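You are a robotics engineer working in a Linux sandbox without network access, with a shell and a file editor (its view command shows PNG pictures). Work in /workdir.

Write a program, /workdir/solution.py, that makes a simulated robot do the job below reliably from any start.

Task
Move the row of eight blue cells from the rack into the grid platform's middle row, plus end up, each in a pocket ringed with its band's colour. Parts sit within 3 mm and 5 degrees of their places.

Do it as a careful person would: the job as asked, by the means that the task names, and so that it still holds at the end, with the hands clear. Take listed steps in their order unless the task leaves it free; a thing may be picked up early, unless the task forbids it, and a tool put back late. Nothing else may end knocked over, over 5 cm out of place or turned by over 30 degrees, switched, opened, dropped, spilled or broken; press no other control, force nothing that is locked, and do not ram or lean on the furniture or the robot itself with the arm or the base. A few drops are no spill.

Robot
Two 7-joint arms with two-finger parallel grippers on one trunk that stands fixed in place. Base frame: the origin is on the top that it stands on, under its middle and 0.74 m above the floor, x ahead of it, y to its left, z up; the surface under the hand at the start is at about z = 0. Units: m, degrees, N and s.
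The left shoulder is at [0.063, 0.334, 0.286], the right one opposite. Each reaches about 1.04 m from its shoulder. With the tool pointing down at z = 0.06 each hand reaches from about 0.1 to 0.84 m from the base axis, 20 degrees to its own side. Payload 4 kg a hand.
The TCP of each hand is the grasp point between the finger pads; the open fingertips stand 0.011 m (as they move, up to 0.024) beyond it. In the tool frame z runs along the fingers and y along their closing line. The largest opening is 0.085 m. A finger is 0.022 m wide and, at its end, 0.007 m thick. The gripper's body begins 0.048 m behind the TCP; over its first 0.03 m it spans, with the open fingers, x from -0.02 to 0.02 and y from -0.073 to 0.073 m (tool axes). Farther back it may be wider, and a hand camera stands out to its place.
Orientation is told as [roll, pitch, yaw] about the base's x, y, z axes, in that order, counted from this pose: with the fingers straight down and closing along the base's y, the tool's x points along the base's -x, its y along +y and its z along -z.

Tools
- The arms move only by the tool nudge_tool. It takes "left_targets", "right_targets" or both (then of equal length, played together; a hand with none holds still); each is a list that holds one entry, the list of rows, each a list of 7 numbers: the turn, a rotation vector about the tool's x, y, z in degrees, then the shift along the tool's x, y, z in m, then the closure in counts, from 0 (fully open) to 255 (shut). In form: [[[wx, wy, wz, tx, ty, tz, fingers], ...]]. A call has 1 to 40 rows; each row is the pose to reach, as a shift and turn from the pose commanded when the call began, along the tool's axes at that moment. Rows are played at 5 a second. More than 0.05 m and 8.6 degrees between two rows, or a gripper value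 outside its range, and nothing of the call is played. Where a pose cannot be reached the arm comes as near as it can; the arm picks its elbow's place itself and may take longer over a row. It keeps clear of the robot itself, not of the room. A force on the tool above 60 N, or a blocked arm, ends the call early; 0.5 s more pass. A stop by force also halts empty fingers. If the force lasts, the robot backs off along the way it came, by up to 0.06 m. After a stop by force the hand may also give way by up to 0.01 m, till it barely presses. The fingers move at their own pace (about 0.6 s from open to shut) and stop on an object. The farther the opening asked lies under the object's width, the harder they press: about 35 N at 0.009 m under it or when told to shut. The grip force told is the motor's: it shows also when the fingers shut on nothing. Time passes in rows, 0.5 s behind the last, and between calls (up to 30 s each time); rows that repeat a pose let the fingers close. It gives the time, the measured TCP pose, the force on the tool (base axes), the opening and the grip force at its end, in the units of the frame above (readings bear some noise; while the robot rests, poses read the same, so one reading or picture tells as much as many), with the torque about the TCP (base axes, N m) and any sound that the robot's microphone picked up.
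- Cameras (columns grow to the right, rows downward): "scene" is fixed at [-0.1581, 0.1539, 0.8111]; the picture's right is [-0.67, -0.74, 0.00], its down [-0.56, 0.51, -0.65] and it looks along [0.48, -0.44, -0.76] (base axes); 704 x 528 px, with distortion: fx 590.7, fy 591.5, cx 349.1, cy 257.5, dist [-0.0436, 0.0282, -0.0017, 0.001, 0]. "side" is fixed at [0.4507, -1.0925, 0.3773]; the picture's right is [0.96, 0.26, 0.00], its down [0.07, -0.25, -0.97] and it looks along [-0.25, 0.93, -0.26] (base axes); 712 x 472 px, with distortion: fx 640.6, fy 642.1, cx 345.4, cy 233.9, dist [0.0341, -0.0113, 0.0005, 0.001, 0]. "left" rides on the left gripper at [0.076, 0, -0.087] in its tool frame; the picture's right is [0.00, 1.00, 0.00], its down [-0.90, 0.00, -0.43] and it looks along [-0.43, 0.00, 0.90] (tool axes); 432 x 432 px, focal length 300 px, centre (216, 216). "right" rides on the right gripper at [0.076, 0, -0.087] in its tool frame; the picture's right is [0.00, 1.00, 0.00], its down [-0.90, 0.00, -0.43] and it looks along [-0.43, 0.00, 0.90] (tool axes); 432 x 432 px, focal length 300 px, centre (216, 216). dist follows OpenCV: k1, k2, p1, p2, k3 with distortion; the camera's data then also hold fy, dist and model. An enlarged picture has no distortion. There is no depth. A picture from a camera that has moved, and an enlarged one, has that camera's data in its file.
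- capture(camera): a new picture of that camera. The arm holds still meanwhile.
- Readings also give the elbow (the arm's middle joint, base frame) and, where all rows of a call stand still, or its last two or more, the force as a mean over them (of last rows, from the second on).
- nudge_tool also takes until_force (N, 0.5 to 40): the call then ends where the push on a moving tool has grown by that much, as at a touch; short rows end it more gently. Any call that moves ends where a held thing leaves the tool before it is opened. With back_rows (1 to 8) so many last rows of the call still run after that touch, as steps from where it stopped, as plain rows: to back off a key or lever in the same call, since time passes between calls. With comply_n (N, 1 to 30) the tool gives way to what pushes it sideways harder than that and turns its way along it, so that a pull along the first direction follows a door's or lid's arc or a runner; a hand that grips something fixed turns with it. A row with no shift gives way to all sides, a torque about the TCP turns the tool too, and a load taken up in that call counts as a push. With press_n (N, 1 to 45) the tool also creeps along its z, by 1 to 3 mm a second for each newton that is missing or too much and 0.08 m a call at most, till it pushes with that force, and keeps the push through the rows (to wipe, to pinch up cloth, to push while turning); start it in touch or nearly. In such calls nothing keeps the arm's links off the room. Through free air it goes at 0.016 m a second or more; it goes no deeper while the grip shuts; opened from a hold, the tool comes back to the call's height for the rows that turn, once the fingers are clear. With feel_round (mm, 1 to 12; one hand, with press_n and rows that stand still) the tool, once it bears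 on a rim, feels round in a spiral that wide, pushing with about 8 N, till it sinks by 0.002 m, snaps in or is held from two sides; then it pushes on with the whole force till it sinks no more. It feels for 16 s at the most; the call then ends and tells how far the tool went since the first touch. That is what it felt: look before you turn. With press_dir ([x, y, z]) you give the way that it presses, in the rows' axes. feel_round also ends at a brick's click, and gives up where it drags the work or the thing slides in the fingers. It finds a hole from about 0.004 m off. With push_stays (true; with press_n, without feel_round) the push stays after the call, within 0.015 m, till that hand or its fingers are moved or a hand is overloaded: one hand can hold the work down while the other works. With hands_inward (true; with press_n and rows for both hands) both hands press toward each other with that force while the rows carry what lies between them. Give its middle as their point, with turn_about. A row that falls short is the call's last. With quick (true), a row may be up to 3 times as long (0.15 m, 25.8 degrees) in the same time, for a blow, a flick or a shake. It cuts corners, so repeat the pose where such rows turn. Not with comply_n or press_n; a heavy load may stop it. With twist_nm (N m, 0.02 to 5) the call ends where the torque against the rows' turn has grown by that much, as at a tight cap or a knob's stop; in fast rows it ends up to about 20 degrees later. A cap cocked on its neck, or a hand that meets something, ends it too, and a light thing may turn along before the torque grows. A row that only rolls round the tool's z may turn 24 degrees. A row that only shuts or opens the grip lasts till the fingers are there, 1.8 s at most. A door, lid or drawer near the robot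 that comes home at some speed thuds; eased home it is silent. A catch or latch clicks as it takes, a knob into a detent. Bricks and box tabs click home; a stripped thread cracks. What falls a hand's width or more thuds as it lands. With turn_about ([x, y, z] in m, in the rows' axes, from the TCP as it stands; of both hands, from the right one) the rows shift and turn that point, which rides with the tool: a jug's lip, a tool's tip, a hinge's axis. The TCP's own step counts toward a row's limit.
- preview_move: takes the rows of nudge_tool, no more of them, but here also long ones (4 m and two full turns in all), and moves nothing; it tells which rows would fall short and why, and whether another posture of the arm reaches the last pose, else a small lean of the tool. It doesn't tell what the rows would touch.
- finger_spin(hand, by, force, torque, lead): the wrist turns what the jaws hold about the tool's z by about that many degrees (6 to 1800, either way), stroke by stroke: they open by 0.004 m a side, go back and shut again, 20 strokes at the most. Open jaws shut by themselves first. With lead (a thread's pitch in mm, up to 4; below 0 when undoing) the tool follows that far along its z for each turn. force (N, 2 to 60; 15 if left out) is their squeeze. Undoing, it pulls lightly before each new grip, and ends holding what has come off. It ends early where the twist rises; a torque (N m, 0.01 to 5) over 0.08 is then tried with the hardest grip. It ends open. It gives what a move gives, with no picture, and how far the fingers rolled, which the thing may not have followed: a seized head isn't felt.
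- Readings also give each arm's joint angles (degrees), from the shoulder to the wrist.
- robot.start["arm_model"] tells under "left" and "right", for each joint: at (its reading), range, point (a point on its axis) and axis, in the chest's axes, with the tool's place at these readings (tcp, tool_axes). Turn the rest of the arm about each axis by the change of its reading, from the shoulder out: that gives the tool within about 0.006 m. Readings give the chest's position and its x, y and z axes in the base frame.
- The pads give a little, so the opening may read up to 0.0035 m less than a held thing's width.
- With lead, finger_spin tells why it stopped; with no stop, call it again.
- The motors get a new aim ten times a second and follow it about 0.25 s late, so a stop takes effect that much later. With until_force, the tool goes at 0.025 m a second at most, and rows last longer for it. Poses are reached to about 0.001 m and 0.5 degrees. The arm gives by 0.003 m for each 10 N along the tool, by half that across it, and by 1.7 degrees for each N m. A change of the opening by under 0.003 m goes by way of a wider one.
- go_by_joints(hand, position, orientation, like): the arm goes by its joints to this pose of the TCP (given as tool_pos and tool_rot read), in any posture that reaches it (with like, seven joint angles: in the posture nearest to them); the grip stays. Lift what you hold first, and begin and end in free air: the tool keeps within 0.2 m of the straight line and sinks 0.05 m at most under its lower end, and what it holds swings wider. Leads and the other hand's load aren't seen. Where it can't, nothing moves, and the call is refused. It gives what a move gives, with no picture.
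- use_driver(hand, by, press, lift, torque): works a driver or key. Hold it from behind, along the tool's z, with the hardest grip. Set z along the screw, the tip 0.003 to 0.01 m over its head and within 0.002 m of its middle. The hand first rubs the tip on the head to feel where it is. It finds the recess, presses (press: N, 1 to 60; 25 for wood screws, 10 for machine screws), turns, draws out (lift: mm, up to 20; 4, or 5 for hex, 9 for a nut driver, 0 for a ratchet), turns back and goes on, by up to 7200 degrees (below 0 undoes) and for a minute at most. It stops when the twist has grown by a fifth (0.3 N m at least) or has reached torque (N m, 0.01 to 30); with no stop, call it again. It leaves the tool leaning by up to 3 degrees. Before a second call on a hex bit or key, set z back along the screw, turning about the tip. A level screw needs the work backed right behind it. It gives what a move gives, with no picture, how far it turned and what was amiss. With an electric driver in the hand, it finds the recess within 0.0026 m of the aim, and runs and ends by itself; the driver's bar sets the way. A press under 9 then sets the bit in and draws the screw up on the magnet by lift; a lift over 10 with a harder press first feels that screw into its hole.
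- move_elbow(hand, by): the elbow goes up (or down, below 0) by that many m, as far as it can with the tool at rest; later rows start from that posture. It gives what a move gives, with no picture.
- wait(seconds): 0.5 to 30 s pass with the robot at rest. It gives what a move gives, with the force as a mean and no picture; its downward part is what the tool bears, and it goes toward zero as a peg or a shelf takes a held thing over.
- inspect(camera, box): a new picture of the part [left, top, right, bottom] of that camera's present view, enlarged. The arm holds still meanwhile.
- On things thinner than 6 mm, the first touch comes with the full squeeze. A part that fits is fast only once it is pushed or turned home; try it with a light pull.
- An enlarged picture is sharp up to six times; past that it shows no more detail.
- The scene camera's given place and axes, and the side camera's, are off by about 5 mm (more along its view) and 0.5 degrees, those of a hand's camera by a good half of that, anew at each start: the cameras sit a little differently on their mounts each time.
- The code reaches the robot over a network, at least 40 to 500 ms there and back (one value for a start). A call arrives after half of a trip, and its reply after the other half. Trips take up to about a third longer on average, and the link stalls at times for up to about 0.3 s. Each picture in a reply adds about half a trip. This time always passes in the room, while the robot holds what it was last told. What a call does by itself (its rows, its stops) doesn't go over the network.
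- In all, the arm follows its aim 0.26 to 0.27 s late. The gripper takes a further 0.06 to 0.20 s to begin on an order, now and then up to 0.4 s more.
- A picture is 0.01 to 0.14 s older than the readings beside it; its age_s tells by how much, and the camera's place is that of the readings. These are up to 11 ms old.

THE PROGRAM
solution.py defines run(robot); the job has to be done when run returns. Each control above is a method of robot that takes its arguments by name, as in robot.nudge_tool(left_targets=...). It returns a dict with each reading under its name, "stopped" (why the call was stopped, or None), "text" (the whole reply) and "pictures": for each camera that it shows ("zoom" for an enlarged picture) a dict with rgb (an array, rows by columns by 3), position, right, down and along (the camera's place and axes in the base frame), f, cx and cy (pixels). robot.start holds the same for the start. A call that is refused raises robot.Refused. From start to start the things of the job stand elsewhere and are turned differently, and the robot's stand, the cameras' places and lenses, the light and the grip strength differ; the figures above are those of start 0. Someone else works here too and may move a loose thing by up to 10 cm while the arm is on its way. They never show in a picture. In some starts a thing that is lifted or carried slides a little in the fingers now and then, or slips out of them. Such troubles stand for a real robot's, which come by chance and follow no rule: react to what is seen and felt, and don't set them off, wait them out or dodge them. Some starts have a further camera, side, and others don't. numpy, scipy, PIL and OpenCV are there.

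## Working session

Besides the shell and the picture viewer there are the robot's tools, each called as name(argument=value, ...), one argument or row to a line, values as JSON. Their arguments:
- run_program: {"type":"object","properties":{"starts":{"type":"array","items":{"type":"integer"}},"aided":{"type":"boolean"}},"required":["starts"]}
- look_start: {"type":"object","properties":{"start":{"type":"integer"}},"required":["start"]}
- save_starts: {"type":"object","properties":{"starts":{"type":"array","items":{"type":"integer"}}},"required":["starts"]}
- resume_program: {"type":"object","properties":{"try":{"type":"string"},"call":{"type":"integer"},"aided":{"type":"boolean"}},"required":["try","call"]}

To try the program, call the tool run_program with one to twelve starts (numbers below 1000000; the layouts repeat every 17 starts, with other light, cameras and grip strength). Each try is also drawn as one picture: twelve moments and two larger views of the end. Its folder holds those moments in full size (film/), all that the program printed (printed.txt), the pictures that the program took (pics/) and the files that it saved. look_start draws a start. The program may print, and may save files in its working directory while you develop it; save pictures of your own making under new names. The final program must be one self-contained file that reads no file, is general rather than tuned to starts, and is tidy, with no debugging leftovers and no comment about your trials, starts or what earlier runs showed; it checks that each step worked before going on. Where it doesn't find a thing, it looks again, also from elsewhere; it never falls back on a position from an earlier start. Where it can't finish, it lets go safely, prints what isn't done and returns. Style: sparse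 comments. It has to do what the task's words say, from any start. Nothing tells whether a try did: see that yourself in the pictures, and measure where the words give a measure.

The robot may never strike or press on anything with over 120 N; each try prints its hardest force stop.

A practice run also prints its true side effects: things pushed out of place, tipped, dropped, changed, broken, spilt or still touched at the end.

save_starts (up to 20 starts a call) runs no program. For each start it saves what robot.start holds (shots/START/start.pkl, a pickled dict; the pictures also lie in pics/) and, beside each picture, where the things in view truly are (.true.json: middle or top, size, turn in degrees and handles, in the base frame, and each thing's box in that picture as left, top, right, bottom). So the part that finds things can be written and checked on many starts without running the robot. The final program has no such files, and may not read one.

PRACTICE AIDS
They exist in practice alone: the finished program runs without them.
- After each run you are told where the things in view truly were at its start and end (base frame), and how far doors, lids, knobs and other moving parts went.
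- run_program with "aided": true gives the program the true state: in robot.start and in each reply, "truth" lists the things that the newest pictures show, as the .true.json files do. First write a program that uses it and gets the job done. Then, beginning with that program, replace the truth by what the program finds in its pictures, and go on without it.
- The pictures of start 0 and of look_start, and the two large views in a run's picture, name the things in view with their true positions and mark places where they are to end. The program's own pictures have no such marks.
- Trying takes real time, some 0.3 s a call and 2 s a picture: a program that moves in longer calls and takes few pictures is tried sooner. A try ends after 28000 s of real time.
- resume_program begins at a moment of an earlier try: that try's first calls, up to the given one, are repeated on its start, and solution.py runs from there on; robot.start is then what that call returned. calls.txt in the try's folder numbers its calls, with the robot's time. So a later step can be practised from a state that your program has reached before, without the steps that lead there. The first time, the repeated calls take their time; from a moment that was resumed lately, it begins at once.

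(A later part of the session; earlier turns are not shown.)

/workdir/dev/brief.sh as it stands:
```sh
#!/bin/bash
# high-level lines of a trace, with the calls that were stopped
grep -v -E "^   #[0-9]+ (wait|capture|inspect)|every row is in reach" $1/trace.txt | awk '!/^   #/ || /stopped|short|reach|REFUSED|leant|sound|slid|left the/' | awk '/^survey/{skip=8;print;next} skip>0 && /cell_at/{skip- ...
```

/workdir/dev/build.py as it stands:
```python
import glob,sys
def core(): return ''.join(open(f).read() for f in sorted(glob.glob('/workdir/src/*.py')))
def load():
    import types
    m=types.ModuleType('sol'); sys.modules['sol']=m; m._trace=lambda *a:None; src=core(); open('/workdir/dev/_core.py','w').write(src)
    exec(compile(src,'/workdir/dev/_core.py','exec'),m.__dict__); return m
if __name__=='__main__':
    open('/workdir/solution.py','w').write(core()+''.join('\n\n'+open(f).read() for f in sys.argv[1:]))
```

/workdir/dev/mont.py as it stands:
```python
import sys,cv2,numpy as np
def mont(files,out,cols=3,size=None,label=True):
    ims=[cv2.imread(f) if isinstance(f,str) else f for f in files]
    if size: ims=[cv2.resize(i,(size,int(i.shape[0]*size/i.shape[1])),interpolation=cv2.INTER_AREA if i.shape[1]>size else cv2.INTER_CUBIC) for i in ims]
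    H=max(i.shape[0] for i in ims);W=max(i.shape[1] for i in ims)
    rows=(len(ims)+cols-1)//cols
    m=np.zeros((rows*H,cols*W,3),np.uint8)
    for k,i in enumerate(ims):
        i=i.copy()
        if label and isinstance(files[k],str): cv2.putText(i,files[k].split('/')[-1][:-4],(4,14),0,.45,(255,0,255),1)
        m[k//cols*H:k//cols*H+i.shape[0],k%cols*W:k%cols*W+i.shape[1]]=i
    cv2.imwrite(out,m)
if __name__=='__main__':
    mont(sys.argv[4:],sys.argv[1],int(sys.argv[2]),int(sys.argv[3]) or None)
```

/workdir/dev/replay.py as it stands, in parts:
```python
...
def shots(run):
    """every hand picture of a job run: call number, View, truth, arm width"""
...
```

```bash
cd /workdir && ls runs runs/009_start15 | head -40 && bash dev/brief.sh runs/009_start15 | cut -c1-230 | grep -v "^      held\|^      platform\|^   aim\|stray" | head -120
```

```text
runs:
002_start2
003_start2
004_start2
006_start0
006_start15
006_start7
007_start18
007_start19
007_start20
007_start21
007_start22
007_start23
007_start25
008_start17
008_start26
008_start30
008_start31
009_start15
009_start2

runs/009_start15:
calls.txt
film
film.png
log.pkl
pics
printed.txt
solution.py
trace.txt
survey 4 597 [298.2  23.5   0. ] [-2.  -2.8  6.1 -6.4 -1.  -1.5] ['red', 'red', 'yellow', 'yellow', 'green', 'green', 'white', 'white']
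   seats 0.22/-0.07 0.18/-0.12 0.22/-0.17 0.21/-0.03 0.16/-0.04 0.13/-0.03 0.17/0.00 0.16/0.00
rack [  -0. -154.    0.] [('red', None, [358.0, -205.0, 35.0], 0), ('green', None, [267.0, -208.0, 35.0], 0), ('yellow', None, [528.0, -189.0, 35.0], 0), ('green', None, [159.0, -63.0, 47.0], 0), ('red', None, [458.0, -205.0, 35.0
take red [ 358. -205.   35.] cost 0.4 True [-0.17 -0.   -0.98] 0.056
      cell_at red [ 358.6 -204.3   34.6] [-0.001  0.001  1.   ] moved [ 0.1  0.3 -0.4] 0.74 0.82
      cell_at red [ 2.5 -1.4 20.9] [-0.172 -0.012 -0.985] moved [-0.4 -1.4  0.7] 0.63 0.88
      cell_at red [ 2.3 -1.7 21. ] [-0.152 -0.013 -0.988] moved [ 1.8 -1.7 -1.8] 0.64 0.85
      cell_at red [ 8.1 -0.9 16.8] [-0.211 -0.026 -0.977] moved [ 5.8 -0.9 -6.3] 0.39 0.64
      cell_at red [ 1.3 -1.5 21.5] [-0.123 -0.022 -0.992] moved [-2.8 -1.5  2.7] 0.50 0.77
   #41 nudge r 1 {'until_force': 12} t 79.2 [0.1427, 0.0201, 0.0894] [81.8, 32.6, 12.4, 110.3, -13.4, 49.8, -0.8] 0.0318 [0.2, -0.2, 0.1] {'stopped': "stopped in row 1 (right hand): the force on the tool changed by as much as was 
   in [-3.  -4.1 20.9] [0.2, -0.2, 0.1]
      cell_at red [-0.7 -1.5 28.7] [-0.207 -0.026 -0.978] moved [-0.  -1.5  1.2] 0.66 0.85
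      cell_at red [ 3.8 -1.5 20.4] [-0.144 -0.013 -0.99 ] moved [ 2.5 -1.5 -4.3] 0.57 0.84
      cell_at red [ 2.4 -1.6 21.1] [-0.13  -0.009 -0.991] moved [ 2.5 -1.6 -3.3] 0.68 0.83
      cell_at red [ 3.3 -1.8 20.2] [-0.14  -0.008 -0.99 ] moved [ 0.9 -1.8 -0.9] 0.66 0.86
   in [-0.1  0.3  1.1] [1.1, 1.8, -0.9]
      cell_at red [144.   24.5  46.2] [-0.013  0.013  1.   ] moved [-0.2  0.9 -0.8] 0.79 0.73
take red [ 458. -205.   35.] cost 0.2 True [-0. -0. -1.] 0.056
      cell_at red [ 457.8 -204.7   34.7] [ 0. -0.  1.] moved [-0.1  0.7 -0.3] 0.66 0.68
   #71 nudge r 12  t 123.6 [0.3523, -0.0623, 0.1694] [57.0, 21.7, 19.5, 108.4, -9.0, 51.5, 12.0] 0.0 [-0.3, 0.5, -0.1] {'stopped': 'stopped in row 8 (right hand): the held thing left the tool; the commanded pose is now the measure
Looking again: a move was stopped or fell short
survey 4 529 [298.1  23.6  -0. ] [-2.  -2.8  6.1 -6.4 -1.  -1.5] ['red', 'red', 'yellow', 'yellow', 'green', 'green', 'white', 'white']
   seats 0.81/0.60 0.21/-0.11 0.21/-0.19 0.22/-0.05 0.19/-0.06 0.16/-0.01 0.25/0.00 0.16/0.00
rack [  -0. -154.    0.] [('red', 0, [144.0, 23.0, 47.0], 0), ('red', None, [478.0, -231.0, 16.0], 90), ('green', None, [266.0, -208.0, 35.0], 0), ('yellow', None, [532.0, -188.0, 35.0], 0), ('yellow', None, [291.0, -58.0, 47.0], 
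take yellow [ 532. -188.   35.] cost 0.1 True [-0. -0. -1.] 0.056
      cell_at yellow [ 533.2 -187.1   35.3] [0.001 0.003 1.   ] moved [1.3 1.3 0.3] 0.81 0.77
   #97 nudge r 4  t 174.5 [0.5344, -0.1866, 0.1693] [40.2, 36.1, 38.1, 89.3, -23.7, 63.1, 3.4] 0.0 [0.2, -0.6, 1.0] {'stopped': 'stopped in row 4 (right hand): the held thing left the tool; the commanded pose is now the measured o
Looking again: a move was stopped or fell short
survey 4 548 [298.2  23.8   0. ] [-2.  -2.8  6.1 -6.4 -1.  -1.5] ['red', 'red', 'yellow', 'yellow', 'green', 'green', 'white', 'white']
   seats 0.77/0.47 0.16/-0.17 0.24/-0.18 0.21/-0.03 0.20/-0.07 0.15/-0.00 0.21/0.00 0.18/0.00
rack [  -0. -154.    0.] [('red', 0, [144.0, 24.0, 47.0], 0), ('red', None, [477.0, -229.0, 16.0], 90), ('green', None, [267.0, -207.0, 35.0], 0), ('yellow', None, [533.0, -178.0, 35.0], 0), ('yellow', None, [292.0, -58.0, 47.0], 
take yellow [ 533. -178.   35.] cost 0.1 True [-0. -0. -1.] 0.056
      cell_at yellow [ 535.2 -177.    35.3] [-0.001  0.003  1.   ] moved [1.7 1.  0.3] 0.78 0.72
      cell_at yellow [-0.2 -0.5 19.6] [-0.001 -0.006 -1.   ] moved [ 2.5 -0.5 -5.7] 0.68 0.72
      cell_at yellow [-1.6 -0.3 19.9] [ 0.025 -0.004 -1.   ] moved [ 0.6 -0.3 -1.6] 0.68 0.86
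      cell_at yellow [-1.4 -0.1 19.4] [ 0.02  -0.005 -1.   ] moved [ 0.2 -0.1 -0.6] 0.79 0.86
      cell_at yellow [-1.2 -0.2 19.6] [ 0.02  -0.007 -1.   ] moved [ 0.1 -0.2  0.2] 0.75 0.86
   in [-0.3  0.5  0.6] [0.5, -0.5, -1.4]
      cell_at yellow [233.   24.5  47.2] [0.017 0.031 0.999] moved [0.8 0.7 0.2] 0.70 0.63
take yellow [292. -58.  47.] cost 0.3 True [-0. -0. -1.] 0.056
      cell_at yellow [290.4 -58.2  47. ] [0.001 0.002 1.   ] moved [-1.1 -0.1  0.3] 0.75 0.64
      cell_at yellow [ 0.5 -1.  20.6] [ 0.013 -0.033 -0.999] moved [-1.8 -1.   1. ] 0.53 0.68
      cell_at yellow [-0.4 -0.6 20.5] [ 0.028 -0.05  -0.998] moved [ 5.1 -0.6 -6.1] 0.45 0.77
      cell_at yellow [ 0.1 -0.3 20.9] [ 0.024 -0.053 -0.998] moved [ 2.6 -0.3 -1.6] 0.45 0.73
      cell_at yellow [ 0.2 -0.4 20.8] [ 0.021 -0.049 -0.999] moved [ 2.  -0.4 -2. ] 0.42 0.68
   #169 nudge r 1 {'until_force': 12} t 294.3 [0.2764, 0.0246, 0.0877] [65.1, 33.4, 10.4, 106.8, -9.1, 44.1, 110.1] 0.032 [-0.3, -0.1, 0.9] {'stopped': "stopped in row 1 (right hand): the force on the tool changed by as much as wa
   in [-0.2  0.  19.9] [-0.3, -0.1, 0.9]
      cell_at yellow [ 1.  -1.2 20.6] [ 0.008 -0.025 -1.   ] moved [ 0.8 -1.2 -0.2] 0.72 0.83
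      cell_at yellow [ 0.7 -0.7 20.8] [ 0.015 -0.04  -0.999] moved [-0.3 -0.7  0.1] 0.48 0.78
      cell_at yellow [-0.2 -0.6 21.3] [ 0.028 -0.054 -0.998] moved [ 3.1 -0.6 -3.5] 0.47 0.76
   in [2.4 1.9 1.4] [2.3, 2.7, -1.1]
      cell_at yellow [275.1  23.9  47.2] [-0.011 -0.005  1.   ] moved [-1.1  0.1  0.2] 0.79 0.54
take green [ 267. -207.   35.] cost 0.7 True [-0.17 -0.   -0.98] 0.056
      cell_at green [ 266.9 -207.1   34.4] [0. 0. 1.] moved [ 0.4  0.1 -0.6] 0.71 0.82
      cell_at green [ 0.5  0.1 25.5] [-0.226  0.003 -0.974] moved [-3.   0.1  4.5] 0.37 0.85
      cell_at green [ 3.9  0.1 19.4] [-0.179  0.02  -0.984] moved [-0.6  0.1 -0.1] 0.38 0.88
      cell_at green [ 3.8 -0.8 19.2] [-0.175 -0.    -0.984] moved [ 1.9 -0.8 -2.2] 0.49 0.81
      cell_at green [ 4.2 -0.5 18.4] [-0.174  0.    -0.985] moved [ 0.4 -0.5  1.2] 0.42 0.81
   in [1.6 0.2 1.1] [2.3, 1.2, -0.4]
      cell_at green [320.   24.2  46.6] [-0.001  0.018  1.   ] moved [-0.2  0.5 -0.4] 0.79 0.80
take green [159. -63.  46.] cost 0.4 True [-0.17 -0.   -0.98] 0.056
      cell_at green [158.6 -63.4  45.7] [-0.001  0.003  1.   ] moved [-0.7 -0.5  0.2] 0.62 0.66
      cell_at green [ 0.1 -0.3 27.7] [-0.231 -0.007 -0.973] moved [-1.  -0.3  2.4] 0.55 0.75
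      cell_at green [ 4.6 -0.9 20.3] [-0.176 -0.004 -0.984] moved [ 0.4 -0.9 -1.3] 0.54 0.85
      cell_at green [ 4.2 -0.9 20.5] [-0.179  0.001 -0.984] moved [-0.4 -0.9  0.2] 0.46 0.86
      cell_at green [ 4.4 -0.8 19.7] [-0.176  0.002 -0.984] moved [ 0.2 -0.8 -0.9] 0.47 0.85
   in [1.3 0.2 0.9] [1.7, 1.8, -0.6]
      cell_at green [364.   24.3  46.8] [0.002 0.016 1.   ] moved [-0.2  0.5 -0.2] 0.77 0.64
take white [415. -82.  44.] cost 1.5 True [-0.5  -0.   -0.87] 0.056
      cell_at white [414.8 -81.1  44.2] [-0.005 -0.54   0.842] moved [-0.6  0.7  0.3] 0.88 0.74
      cell_at white [ 3.7  0.5 40.5] [-0.619 -0.005 -0.785] moved [  0.7   0.5 -10.8] 0.60 0.54
      cell_at white [ 7.9  0.1 30.9] [-0.505 -0.006 -0.863] moved [-1.8  0.1  2.4] 0.56 0.72
      cell_at white [ 5.7  0.4 33.8] [-0.543  0.008 -0.84 ] moved [-4.1  0.4  4.9] 0.39 0.74
      cell_at white [ 8.   0.2 30.2] [-0.492 -0.002 -0.871] moved [ 0.3  0.2 -1.7] 0.61 0.71
   in [ 1.6 -0.3  1.3] [4.4, -0.1, -1.2]
      cell_at white [407.8  24.3  47.8] [0.02  0.016 1.   ] moved [-0.4  0.5  0.8] 0.82 0.76
take red [ 477. -229.   16.] cost 6.5 False [ 0.87 -0.   -0.5 ] 0.056
      cell_at red [ 479.6 -229.6   15.4] [ 0.904 -0.428 -0.01 ] moved [ 2.5 -0.4 -0.6] 0.84 0.89
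aside [ 578. -256.   35.] [ 0. -0.  1.]
Looking again: the cell has slipped out of the fingers
   #292 nudge r 2  t 495.8 [0.5768, -0.2395, 0.1652] [62.5, 83.3, 86.3, 64.3, -22.3, 88.6, -89.0] 0.0 [0.5, 0.3, 0.7] {'stopped': 'stopped in row 1 (right hand): the held thing left the tool; the commanded pose is now the measured
Looking again: a move was stopped or fell short
survey 4 297 [298.1  23.6  -0. ] [-2.  -2.8  6.1 -6.4 -1.  -1.5] ['red', 'red', 'yellow', 'yellow', 'green', 'green', 'white', 'white']
   seats 0.81/0.54 0.20/-0.13 0.77/0.40 0.79/0.58 0.68/0.65 0.72/0.57 0.76/0.62 0.19/-0.04
rack [  -0. -154.    0.] [('red', 0, [144.0, 23.0, 47.0], 0), ('yellow', 3, [276.0, 24.0, 47.0], 0), ('green', 4, [320.0, 24.0, 47.0], 0), ('green', 5, [364.0, 24.0, 47.0], 0), ('white', 6, [408.0, 24.0, 47.0], 0), ('yellow', 2, [
take red [ 605. -294.   16.] cost 6.7 False [ 0.87 -0.   -0.5 ] 0.056
      cell_at red [ 607.4 -296.3   15.3] [ 0.544 -0.839 -0.009] moved [ 2.8 -2.3 -0.7] 0.84 0.88
aside [ 578. -256.   35.] [ 0. -0.  1.]
   #324 nudge r 3 {'until_force': 4} t 565.9 [0.5781, -0.244, 0.0425] [54.5, 79.6, 49.1, 63.2, 3.2, 78.3, -117.9] 0.0319 [0.2, 0.0, -0.1] {'stopped': "stopped in row 3 (right hand): the force on the tool changed by as much as was 
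   down [-0.9 -1.7  2. ]
   #327 preview_move  {'right hand would fall short': 'row 25 (row 25: joint 6 at its end (1 is at the shoulder); short by 0.008 m and 184.0 degrees; another posture of the arm reaches the last pose)'}
   #328 preview_move  {'right hand would fall short': 'row 25, 26, 27, 28 (row 25: joint 6 at its end (1 is at the shoulder); short by 0.009 m and 177.0 degrees; another posture of the arm reaches the last pose)'}
   #329 preview_move  {'right hand would fall short': 'row 28 (row 28: joint 6 at its end (1 is at the shoulder); short by 0.006 m and 184.0 degrees; another posture of the arm reaches the last pose)'}
   #330 preview_move  {'right hand would fall short': 'row 25, 26 (row 25: joint 6 at its end (1 is at the shoulder); short by 0.007 m and 176.0 degrees; another posture of the arm reaches the last pose)'}
   #331 preview_move  {'right hand would fall short': 'row 25, 26, 27, 28, 29 (row 25: joint 6 at its end (1 is at the shoulder); short by 0.008 m and 172.0 degrees; another posture of the arm reaches the last pose)'}
   #332 preview_move  {'right hand would fall short': 'row 29, 30 (row 29: joint 6 at its end (1 is at the shoulder); short by 0.005 m and 176.0 degrees; another posture of the arm reaches the last pose)'}
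   #333 preview_move  {'right hand would fall short': 'row 26, 27, 28 (row 26: joint 6 at its end (1 is at the shoulder); short by 0.005 m and 168.0 degrees; another posture of the arm reaches the last pose)'}
   #334 preview_move  {'right hand would fall short': 'row 26, 27, 28, 29, 30, 31 (row 26: joint 6 at its end (1 is at the shoulder); short by 0.006 m and 164.0 degrees; another posture of the arm reaches the last pose)'}
   #335 preview_move  {'right hand would fall short': 'row 29, 30, 31 (row 29: joint 6 at its end (1 is at the shoulder); short by 0.004 m and 168.0 degrees; another posture of the arm reaches the last pose)'}
survey 3 212 [298.1  23.5  -0. ] [-2.  -2.8  6.1 -6.4 -1.  -1.5] ['red', 'red', 'yellow', 'yellow', 'green', 'green', 'white', 'white']
   seats 0.81/0.59 0.20/-0.10 0.81/0.30 0.74/0.60 0.64/0.64 0.70/0.53 0.81/0.47 0.11/-0.05
rack [  -0. -154.    0.] [('red', 0, [144.0, 23.0, 47.0], 0), ('yellow', 3, [276.0, 23.0, 47.0], 0), ('green', 4, [320.0, 24.0, 47.0], 0), ('green', 5, [364.0, 24.0, 47.0], 0), ('white', 6, [408.0, 24.0, 47.0], 0), ('red', None, [
take red [ 576. -259.   35.] cost 0.1 True [-0. -0. -1.] 0.056
      cell_at red [ 576.2 -258.    34.8] [-0.001  0.001  1.   ] moved [ 0.2  1.5 -0.2] 0.76 0.74
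      cell_at red [ 1.4  0.4 17.2] [ 0.017 -0.032 -0.999] moved [-1.2  0.4  1.3] 0.43 0.76
      cell_at red [-0.4 -0.7 19.6] [ 0.013 -0.002 -1.   ] moved [ 0.2 -0.7  0.4] 0.62 0.78
      cell_at red [-0.8 -0.6 19.9] [ 0.017 -0.002 -1.   ] moved [ 1.6 -0.6 -1.7] 0.64 0.81
      cell_at red [-0.6 -0.8 20.3] [ 0.025 -0.001 -1.   ] moved [ 2.1 -0.8 -3.6] 0.72 0.81
   in [-0.1  0.1  0.5] [-2.7, -0.8, -0.8]
      cell_at red [189.3  24.5  47. ] [0.009 0.023 1.   ] moved [ 1.2  1.1 -0. ] 0.70 0.55
   #380 preview_move  {'left hand would fall short': 'row 25, 26, 27, 28, 29, 30, 31, 32, 33 (row 25: joint 6, 7 at its end (1 is at the shoulder); short by 0.003 m and 75.0 degrees; another posture of the arm reaches the last pos
   #381 preview_move  {'left hand would fall short': 'row 25, 26, 27, 28, 29, 30, 31, 36 (row 25: joint 6, 7 at its end (1 is at the shoulder); short by 0.002 m and 63.0 degrees; another posture of the arm reaches the last pose)'}
   #382 preview_move  {'left hand would fall short': 'row 28, 29, 30, 31, 32, 33, 34, 35, 36 (row 28: joint 6, 7 at its end (1 is at the shoulder); short by 0.002 m and 71.0 degrees; another posture of the arm reaches the last pos
   #383 preview_move  {'left hand would fall short': 'row 24, 25, 26, 27, 28, 29, 30 (row 24: joint 6, 7 at its end (1 is at the shoulder); short by 0.003 m and 81.0 degrees; another posture of the arm reaches the last pose)'}
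   #384 preview_move  {'left hand would fall short': 'row 24, 25, 26, 27, 28, 29, 30, 31, 32, 33 (row 24: joint 6, 7 at its end (1 is at the shoulder); short by 0.003 m and 69.0 degrees; another posture of the arm reaches the last
   #385 preview_move  {'left hand would fall short': 'row 27, 28, 29, 30, 31, 32, 33 (row 27: joint 6, 7 at its end (1 is at the shoulder); short by 0.003 m and 79.0 degrees; another posture of the arm reaches the last pose)'}
   #386 preview_move  {'left hand would fall short': 'row 25, 26, 27, 28 (row 25: joint 6, 7 at its end (1 is at the shoulder); short by 0.004 m and 79.0 degrees; another posture of the arm reaches the last pose)'}
   #387 preview_move  {'left hand would fall short': 'row 25, 26, 27, 28, 29, 30, 31 (row 25: joint 6, 7 at its end (1 is at the shoulder); short by 0.003 m and 64.0 degrees; another posture of the arm reaches the last pose)'}
   #388 preview_move  {'left hand would fall short': 'row 28, 29, 30, 31 (row 28: joint 6, 7 at its end (1 is at the shoulder); short by 0.003 m and 77.0 degrees; another posture of the arm reaches the last pose)'}
   #389 preview_move  {'left hand would fall short': 'row 24, 25 (row 24: joint 6, 7 at its end (1 is at the shoulder); short by 0.005 m and 85.0 degrees; another posture of the arm reaches the last pose)'}
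```

```bash
cd /workdir && bash dev/brief.sh runs/009_start15 | grep -v "^      held\|^      platform\|^   aim\|stray\|preview_move" | awk '/189.3  24.5/{f=1} f' | cut -c1-330 | head -50; cat dev/t_cells.py | head -60
```

```text
      cell_at red [189.3  24.5  47. ] [0.009 0.023 1.   ] moved [ 1.2  1.1 -0. ] 0.70 0.55
Looking again: the platform can't be looked at
survey 3 138 [292.9  22.5   0. ] [-2.3 -0.2  3.5 -0.3 -0.9  1.3] ['red', 'red', 'yellow', 'yellow', 'green', 'green', 'white', 'white']
   seats 0.81/0.59 0.72/0.40 0.51/0.34 0.56/0.39 0.41/0.49 0.57/0.40 0.62/0.58 0.19/0.00
rack [   3. -156.    0.] [('red', 0, [139.0, 23.0, 47.0], 0), ('green', 4, [315.0, 22.0, 47.0], 0), ('green', 5, [359.0, 22.0, 47.0], 0), ('white', 6, [403.0, 22.0, 47.0], 0), ('yellow', 3, [269.0, 22.0, 47.0], 0), ('white', None, [27.0, -74.0, 21.0], 81)]
take white [ 27. -74.  21.] cost 8.7 False [0. 1. 0.] 0.085
      cell_at white [ 24.1 -73.4  21.2] [-0.966 -0.227  0.126] moved [-3.1  0.5 -0. ] 0.18 0.49
Looking again: the cell is no longer where it was
survey 3 140 [293.   22.9   0. ] [-2.3 -0.2  3.5 -0.3 -0.9  1.3] ['red', 'red', 'yellow', 'yellow', 'green', 'green', 'white', 'white']
   seats 0.83/0.66 0.79/0.30 0.52/0.23 0.42/0.30 0.45/0.42 0.58/0.53 0.61/0.53 0.21/0.00
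rack [   2. -156.    0.] [('red', 0, [139.0, 23.0, 47.0], 0), ('green', 4, [315.0, 23.0, 47.0], 0), ('green', 5, [359.0, 23.0, 47.0], 0), ('white', 6, [403.0, 23.0, 47.0], 0), ('red', 1, [184.0, 21.0, 49.0], 0), ('white', None, [28.0, -71.0, 16.0], 90)]
take white [ 28. -71.  16.] cost 8.6 False [0. 1. 0.] 0.085
      cell_at white [ 25.5 -69.9  16. ] [-0.99  -0.14  -0.013] moved [-2.2  1.6 -0. ] 0.18 0.42
Looking again: the cell is no longer where it was
survey 3 135 [293.   23.1   0. ] [-2.3 -0.2  3.5 -0.3 -0.9  1.3] ['red', 'red', 'yellow', 'yellow', 'green', 'green', 'white', 'white']
   seats 0.81/0.64 0.85/0.34 0.59/0.16 0.43/0.31 0.35/0.47 0.58/0.51 0.60/0.65 0.23/0.00
rack [   2. -156.    0.] [('red', 0, [139.0, 23.0, 47.0], 0), ('green', 5, [359.0, 23.0, 47.0], 0), ('white', 6, [403.0, 23.0, 47.0], 0), ('red', 1, [184.0, 22.0, 50.0], 0), ('white', None, [27.0, -71.0, 16.0], 90)]
take white [ 27. -71.  16.] cost 8.9 False [0. 1. 0.] 0.085
      cell_at white [ 26.6 -68.6  16. ] [-0.997 -0.073 -0.013] moved [-0.5  2.1  0. ] 0.20 0.48
Looking again: the cell is no longer where it was
survey 3 155 [293.   22.9  -0. ] [-2.3 -0.2  3.5 -0.3 -0.9  1.3] ['red', 'red', 'yellow', 'yellow', 'green', 'green', 'white', 'white']
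   seats 0.83/0.59 0.83/0.33 0.56/0.21 0.47/0.26 0.39/0.45 0.58/0.49 0.61/0.61 0.22/0.00
rack [   2. -156.    0.] [('red', 0, [139.0, 23.0, 47.0], 0), ('green', 4, [315.0, 23.0, 47.0], 0), ('green', 5, [359.0, 23.0, 47.0], 0), ('white', 6, [403.0, 23.0, 47.0], 0), ('red', 1, [184.0, 22.0, 50.0], 0), ('white', None, [29.0, -77.0, 16.0], 90)]
take white [ 29. -77.  16.] cost 8.5 False [0. 1. 0.] 0.085
      cell_at white [ 28.9 -71.1  15.9] [-0.942 -0.333  0.044] moved [ 0.3  5.7 -0.1] 0.23 0.47
Looking again: the cell is no longer where it was
survey 3 137 [292.9  23.   -0. ] [-2.3 -0.2  3.5 -0.3 -0.9  1.3] ['red', 'red', 'yellow', 'yellow', 'green', 'green', 'white', 'white']
   seats 0.83/0.66 0.83/0.36 0.56/0.14 0.47/0.19 0.35/0.40 0.57/0.57 0.58/0.63 0.22/0.00
rack [   2. -156.    0.] [('red', 0, [139.0, 23.0, 47.0], 0), ('green', 4, [315.0, 23.0, 47.0], 0), ('green', 5, [359.0, 23.0, 47.0], 0), ('white', 6, [403.0, 23.0, 47.0], 0), ('red', 1, [184.0, 22.0, 49.0], 0), ('white', None, [29.0, -77.0, 16.0], 90)]
take white [ 29. -77.  16.] cost 8.5 False [0. 1. 0.] 0.085
      cell_at white [ 28.6 -72.3  16. ] [-0.924 -0.381  0.025] moved [-0.4  4.7 -0. ] 0.20 0.52
Looking again: the cell is no longer where it was
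survey 3 135 [292.8  23.1   0. ] [-2.3 -0.2  3.5 -0.3 -0.9  1.3] ['red', 'red', 'yellow', 'yellow', 'green', 'green', 'white', 'white']
   seats 0.81/0.62 0.83/0.37 0.56/0.16 0.45/0.27 0.39/0.46 0.60/0.53 0.58/0.67 0.23/0.00
rack [   2. -156.    0.] [('red', 0, [139.0, 23.0, 47.0], 0), ('green', 4, [315.0, 23.0, 47.0], 0), ('green', 5, [359.0, 23.0, 47.0], 0), ('white', 6, [403.0, 23.0, 47.0], 0), ('red', 1, [182.0, 22.0, 48.0], 0), ('white', None, [28.0, -77.0, 16.0], 90)]
Not done: no cell in these pockets: yellow, yellow, white
real 1736 cpu 185
from data import *
np.set_printoptions(precision=1,suppress=True,linewidth=190)
def draw(V,cells,k=1):
    im=cv2.resize(np.uint8(np.clip(V.rgb[...,::-1],0,255)),None,fx=k,fy=k,interpolation=cv2.INTER_CUBIC)
    for c in cells:
        fr=np.array([c.axis,*S.facing(V,c.centre,c.axis)[2:]])
        for part in S.cell_outline(V,c):
            for p in V.project(c.centre+part[0]@fr): cv2.circle(im,tuple(int(x) for x in (p+.5)*k),1,(255,0,255),-1)
    return im
def slabs(d): return [S.slab_top(d.grid,S.BLOCK_HALF,S.GRID_Z),S.slab_top(d.grid.shifted(-.155*d.grid.R[:,1]),S.RACK_HALF,S.RACK_Z)]
def places(grid):
    u,v=np.meshgrid(np.arange(-.42,.42,.005),np.arange(-.44,.09,.005)); return grid.to_base(np.stack([u,v,0*u],-1))
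if __name__=='__main__':
  sel=[int(a) for a in sys.argv[1:]]
  for run in runs():
    if sel and int(run.split('start')[-1]) not in sel: continue
    d=calibrated(run); o,u,v=d.frame; t=time.time(); off=d.grid.p-o
    F=[(c,*c.note) for c in S.find_cells(d.V[:4],slabs(d),places(d.grid))]; t=time.time()-t; out=[]
    for c,sc,ag in F:
        tr=min(d.cells,key=lambda t:np.linalg.norm(t['centre']-c.centre)); e=(c.centre-off-tr['centre'])*1e3
        out.append('%s%s %.2f %.2f e%.0f z%.0f t%.0f/%d'%(c.colour[0],'' if tr['name'][0]==c.colour[0] else '!!',sc,ag,np.hypot(*e[:2]),e[2],S.angle(c.axis,S.UP),tr['tilt']))
    print(d.s,len(F),'%.1fs'%t,' | '.join(out), ''.join('RYGW'[k] for k in S.ring_colours(d.V[:4],d.grid).argmax(1)),'%.2f'%S.ring_colours(d.V[:4],d.grid).max(1).min())
    if sel: mont([draw(V,[c for c,_,_ in F],1.4) for V in d.V[:6]],'/workdir/view/a.png',3)
```

View /workdir/runs/009_start15/film.png

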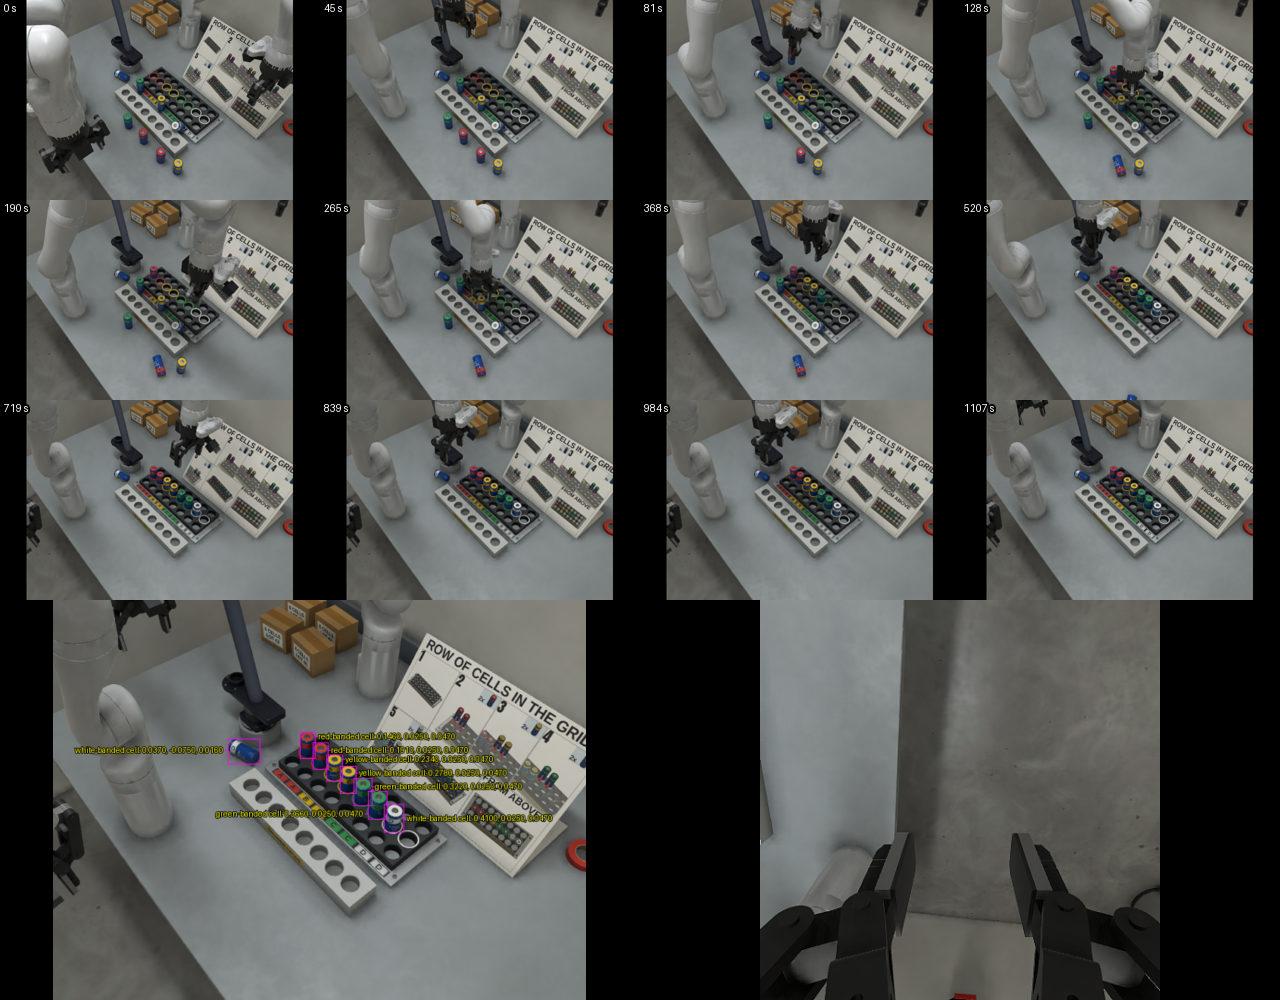

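```bash
cd /workdir && grep -n "^take white \[ 27. -74" -B32 -A6 runs/009_start15/trace.txt | grep -v "preview_move\|cell_at" | cut -c1-200 | tail -32; cat dev/data.py; ls runs/009_start15/pics | tail -60 | tr '\n' ' '
```

```text
667-   #436 nudge l 8  t 696.1 [0.0398, -0.0364, 0.3002] [83.5, 9.4, -11.1, 97.7, 1.9, 72.9, -134.5] 0.0855 [-0.2, 0.1, 0.5] 
668-   #437 wait r  {'seconds': 0.5} t 697.4 [0.4074, -0.5285, 0.4178] [9.7, 15.3, 56.0, 74.1, -13.1, 97.0, 51.4] 0.0442 [0.1, -0.4, 0.5] 
669-   #438 capture {'camera': 'left'} 
671-   #440 nudge l 7  t 700.6 [0.0523, -0.0758, 0.3011] [78.4, 15.2, -16.1, 90.6, 4.1, 75.0, -94.9] 0.0855 [-0.4, -0.2, 0.2] 
672-   #441 wait r  {'seconds': 0.5} t 701.9 [0.4075, -0.5285, 0.4178] [9.7, 15.4, 56.0, 74.1, -13.1, 97.0, 51.4] 0.0442 [1.1, -0.3, 1.0] 
673-   #442 capture {'camera': 'left'} 
675-   #444 nudge l 12  t 708.2 [0.303, 0.0613, 0.3005] [54.1, 8.2, 7.2, 98.9, -0.8, 72.9, -126.5] 0.0855 [0.4, -0.2, -0.1] 
676-   #445 wait r  {'seconds': 0.5} t 709.5 [0.4076, -0.5284, 0.4178] [9.7, 15.4, 56.0, 74.1, -13.1, 97.0, 51.3] 0.0442 [0.1, -1.1, -0.3] 
677-   #446 capture {'camera': 'left'} 
679-   #448 nudge l 12  t 713.4 [0.3526, 0.0028, 0.3004] [44.8, 18.9, -4.5, 84.9, 1.4, 76.5, -49.3] 0.0855 [-0.1, 0.4, -0.6] 
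680-   #449 wait r  {'seconds': 0.5} t 714.7 [0.4075, -0.5285, 0.4178] [9.7, 15.4, 56.0, 74.1, -13.1, 97.0, 51.4] 0.0442 [-0.9, -0.9, 0.7] 
681-   #450 capture {'camera': 'left'} 
692-   #461 nudge l 16  t 725.3 [-0.098, -0.1727, 0.2995] [100.4, 31.3, -12.8, 66.3, 6.8, 82.9, -112.0] 0.0855 [0.5, 1.0, 0.2] 
693-   #462 wait r  {'seconds': 0.5} t 726.6 [0.4075, -0.5285, 0.4178] [9.7, 15.3, 56.0, 74.1, -13.1, 97.0, 51.4] 0.0442 [-0.6, 0.2, 1.1] 
694-   #463 capture {'camera': 'left'} 
695-rack [   3. -156.    0.] [('red', 0, [139.0, 23.0, 47.0], 0), ('green', 4, [315.0, 22.0, 47.0], 0), ('green', 5, [359.0, 22.0, 47.0], 0), ('white', 6, [403.0, 22.0, 47.0], 0), ('yellow', 3, [269.0
697-   #465 nudge l 13  t 737.2 [0.0452, -0.0861, 0.1238] [62.4, 36.9, -34.3, 100.7, 11.9, 54.0, -19.3] 0.0855 [-0.3, 0.1, 0.2] 
698:take white [ 27. -74.  21.] cost 8.7 False [0. 1. 0.] 0.085
699-   #466 wait r  {'seconds': 0.5} t 738.5 [0.4075, -0.5285, 0.4178] [9.7, 15.4, 56.0, 74.1, -13.1, 97.0, 51.4] 0.0442 [0.0, -0.5, -0.2] 
700-   #467 capture {'camera': 'left'} 
702-Looking again: the cell is no longer where it was
703-   #468 wait r  {'seconds': 3} t 742.8 [0.4075, -0.5285, 0.4178] [9.7, 15.3, 56.0, 74.1, -13.1, 97.0, 51.4] 0.0442 [-1.1, -1.1, 0.4] 
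704-   #469 nudge l 2  t 744.0 [0.045, -0.0863, 0.124] [62.5, 36.8, -34.3, 100.7, 11.9, 54.0, -19.4] 0.0855 [-0.1, 0.0, 0.5] 
import build,time,sys,os,types,glob,pickle,numpy as np,cv2
S=build.load()
from mont import mont
from m5 import frame,truth
def runs(): return sorted(glob.glob('/workdir/runs/00[678]_*'))
def load(run):
    start,log=pickle.load(open(run+'/log.pkl','rb')); s=int(run.split('start')[-1])
    rb=types.SimpleNamespace(start=start); arms={k:S.Arm(rb,k) for k in('left','right')}
    mounts={k:np.zeros(6) for k in('scene','side','left','right')}; V=[]; other=[]; cells={}
    for n,k,r in log:
        if r is None: continue
        if 'left_tool_pos' in r:
            for a in arms.values(): a.reading=r
        if r.get('pictures'):
            c=k['camera']; p=list(r['pictures'].values())[0]
            if c in arms: V.append(S.View(p,mounts[c],arms[c])); side=c
            else: other.append(S.View(p,mounts[c]))
        for t in r.get('truth',[]):
            if t['name'].endswith('banded cell'): cells[tuple(np.round(t['centre'],2))]=t
    return types.SimpleNamespace(s=s,start=start,log=log,V=V,other=other,cells=list(cells.values()),arm=arms[side],mount=mounts[side],frame=frame(s),mounts=mounts)
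def calibrated(run):
    d=load(run); o,u,v=d.frame
    g=S.level_pose(*o[:2],np.arctan2(u[1],u[0])); d.grid,d.n=S.fit_platform(d.V[:4],g,True); return d
610_left.json 610_left.png 614_left.json 614_left.png 627_left.json 627_left.png 632_left.json 632_left.png 638_left.json 638_left.png 642_left.json 642_left.png 646_left.json 646_left.png 659_left.json 659_left.png 663_left.json 663_left.png 668_left.json 668_left.png 672_left.json 672_left.png 685_left.json 685_left.png 689_left.json 689_left.png 695_left.json 695_left.png 699_left.json 699_left.png 704_left.json 704_left.png 717_left.json 717_left.png 721_left.json 721_left.png 725_left.json 725_left.png 729_left.json 729_left.png 742_left.json 742_left.png 747_left.json 747_left.png 753_left.json 753_left.png 757_left.json 757_left.png 761_left.json 761_left.png 774_left.json 774_left.png 778_left.json 778_left.png 782_left.json 782_left.png 786_left.json 786_left.png 800_left.json 800_left.png 
```

```bash
cd /workdir/runs/009_start15/pics && ls | grep -E "^4[3-6].*png" | tr '\n' ' '; python3 /workdir/dev/mont.py /workdir/view/a.png 3 0 $(ls | grep -E "^4[3-6].*png" | head -6)
```

```text
448_left.png 463_left.png 467_left.png 
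```

View /workdir/view/a.png

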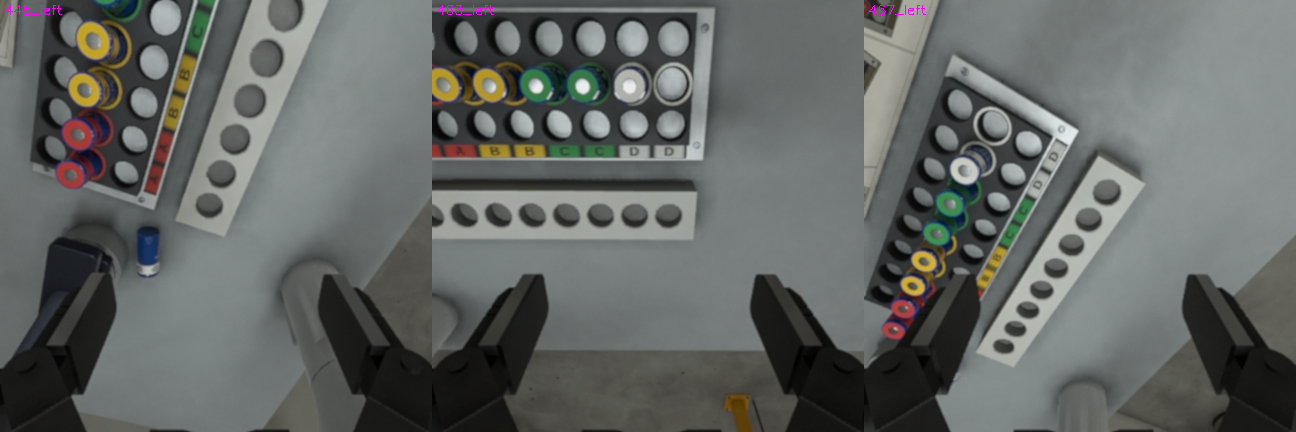

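```bash
cd /workdir/dev && cat > t_v.py <<'E'
from replay import *
run=sys.argv[1]; sh=shots('/workdir/runs/'+run); ims=[]
for n in map(int,sys.argv[2:]):
    im=np.ascontiguousarray(sh[n].pic['rgb'][...,::-1]); im=cv2.resize(im,(432,432)); cv2.putText(im,str(n),(4,14),0,.5,(255,0,255)); ims.append(im)
mont(ims,'/workdir/view/a.png',min(3,len(ims)))
E
python3 t_v.py 009_start15 438 442 446 450 463 467
```

```text
(no output)
```

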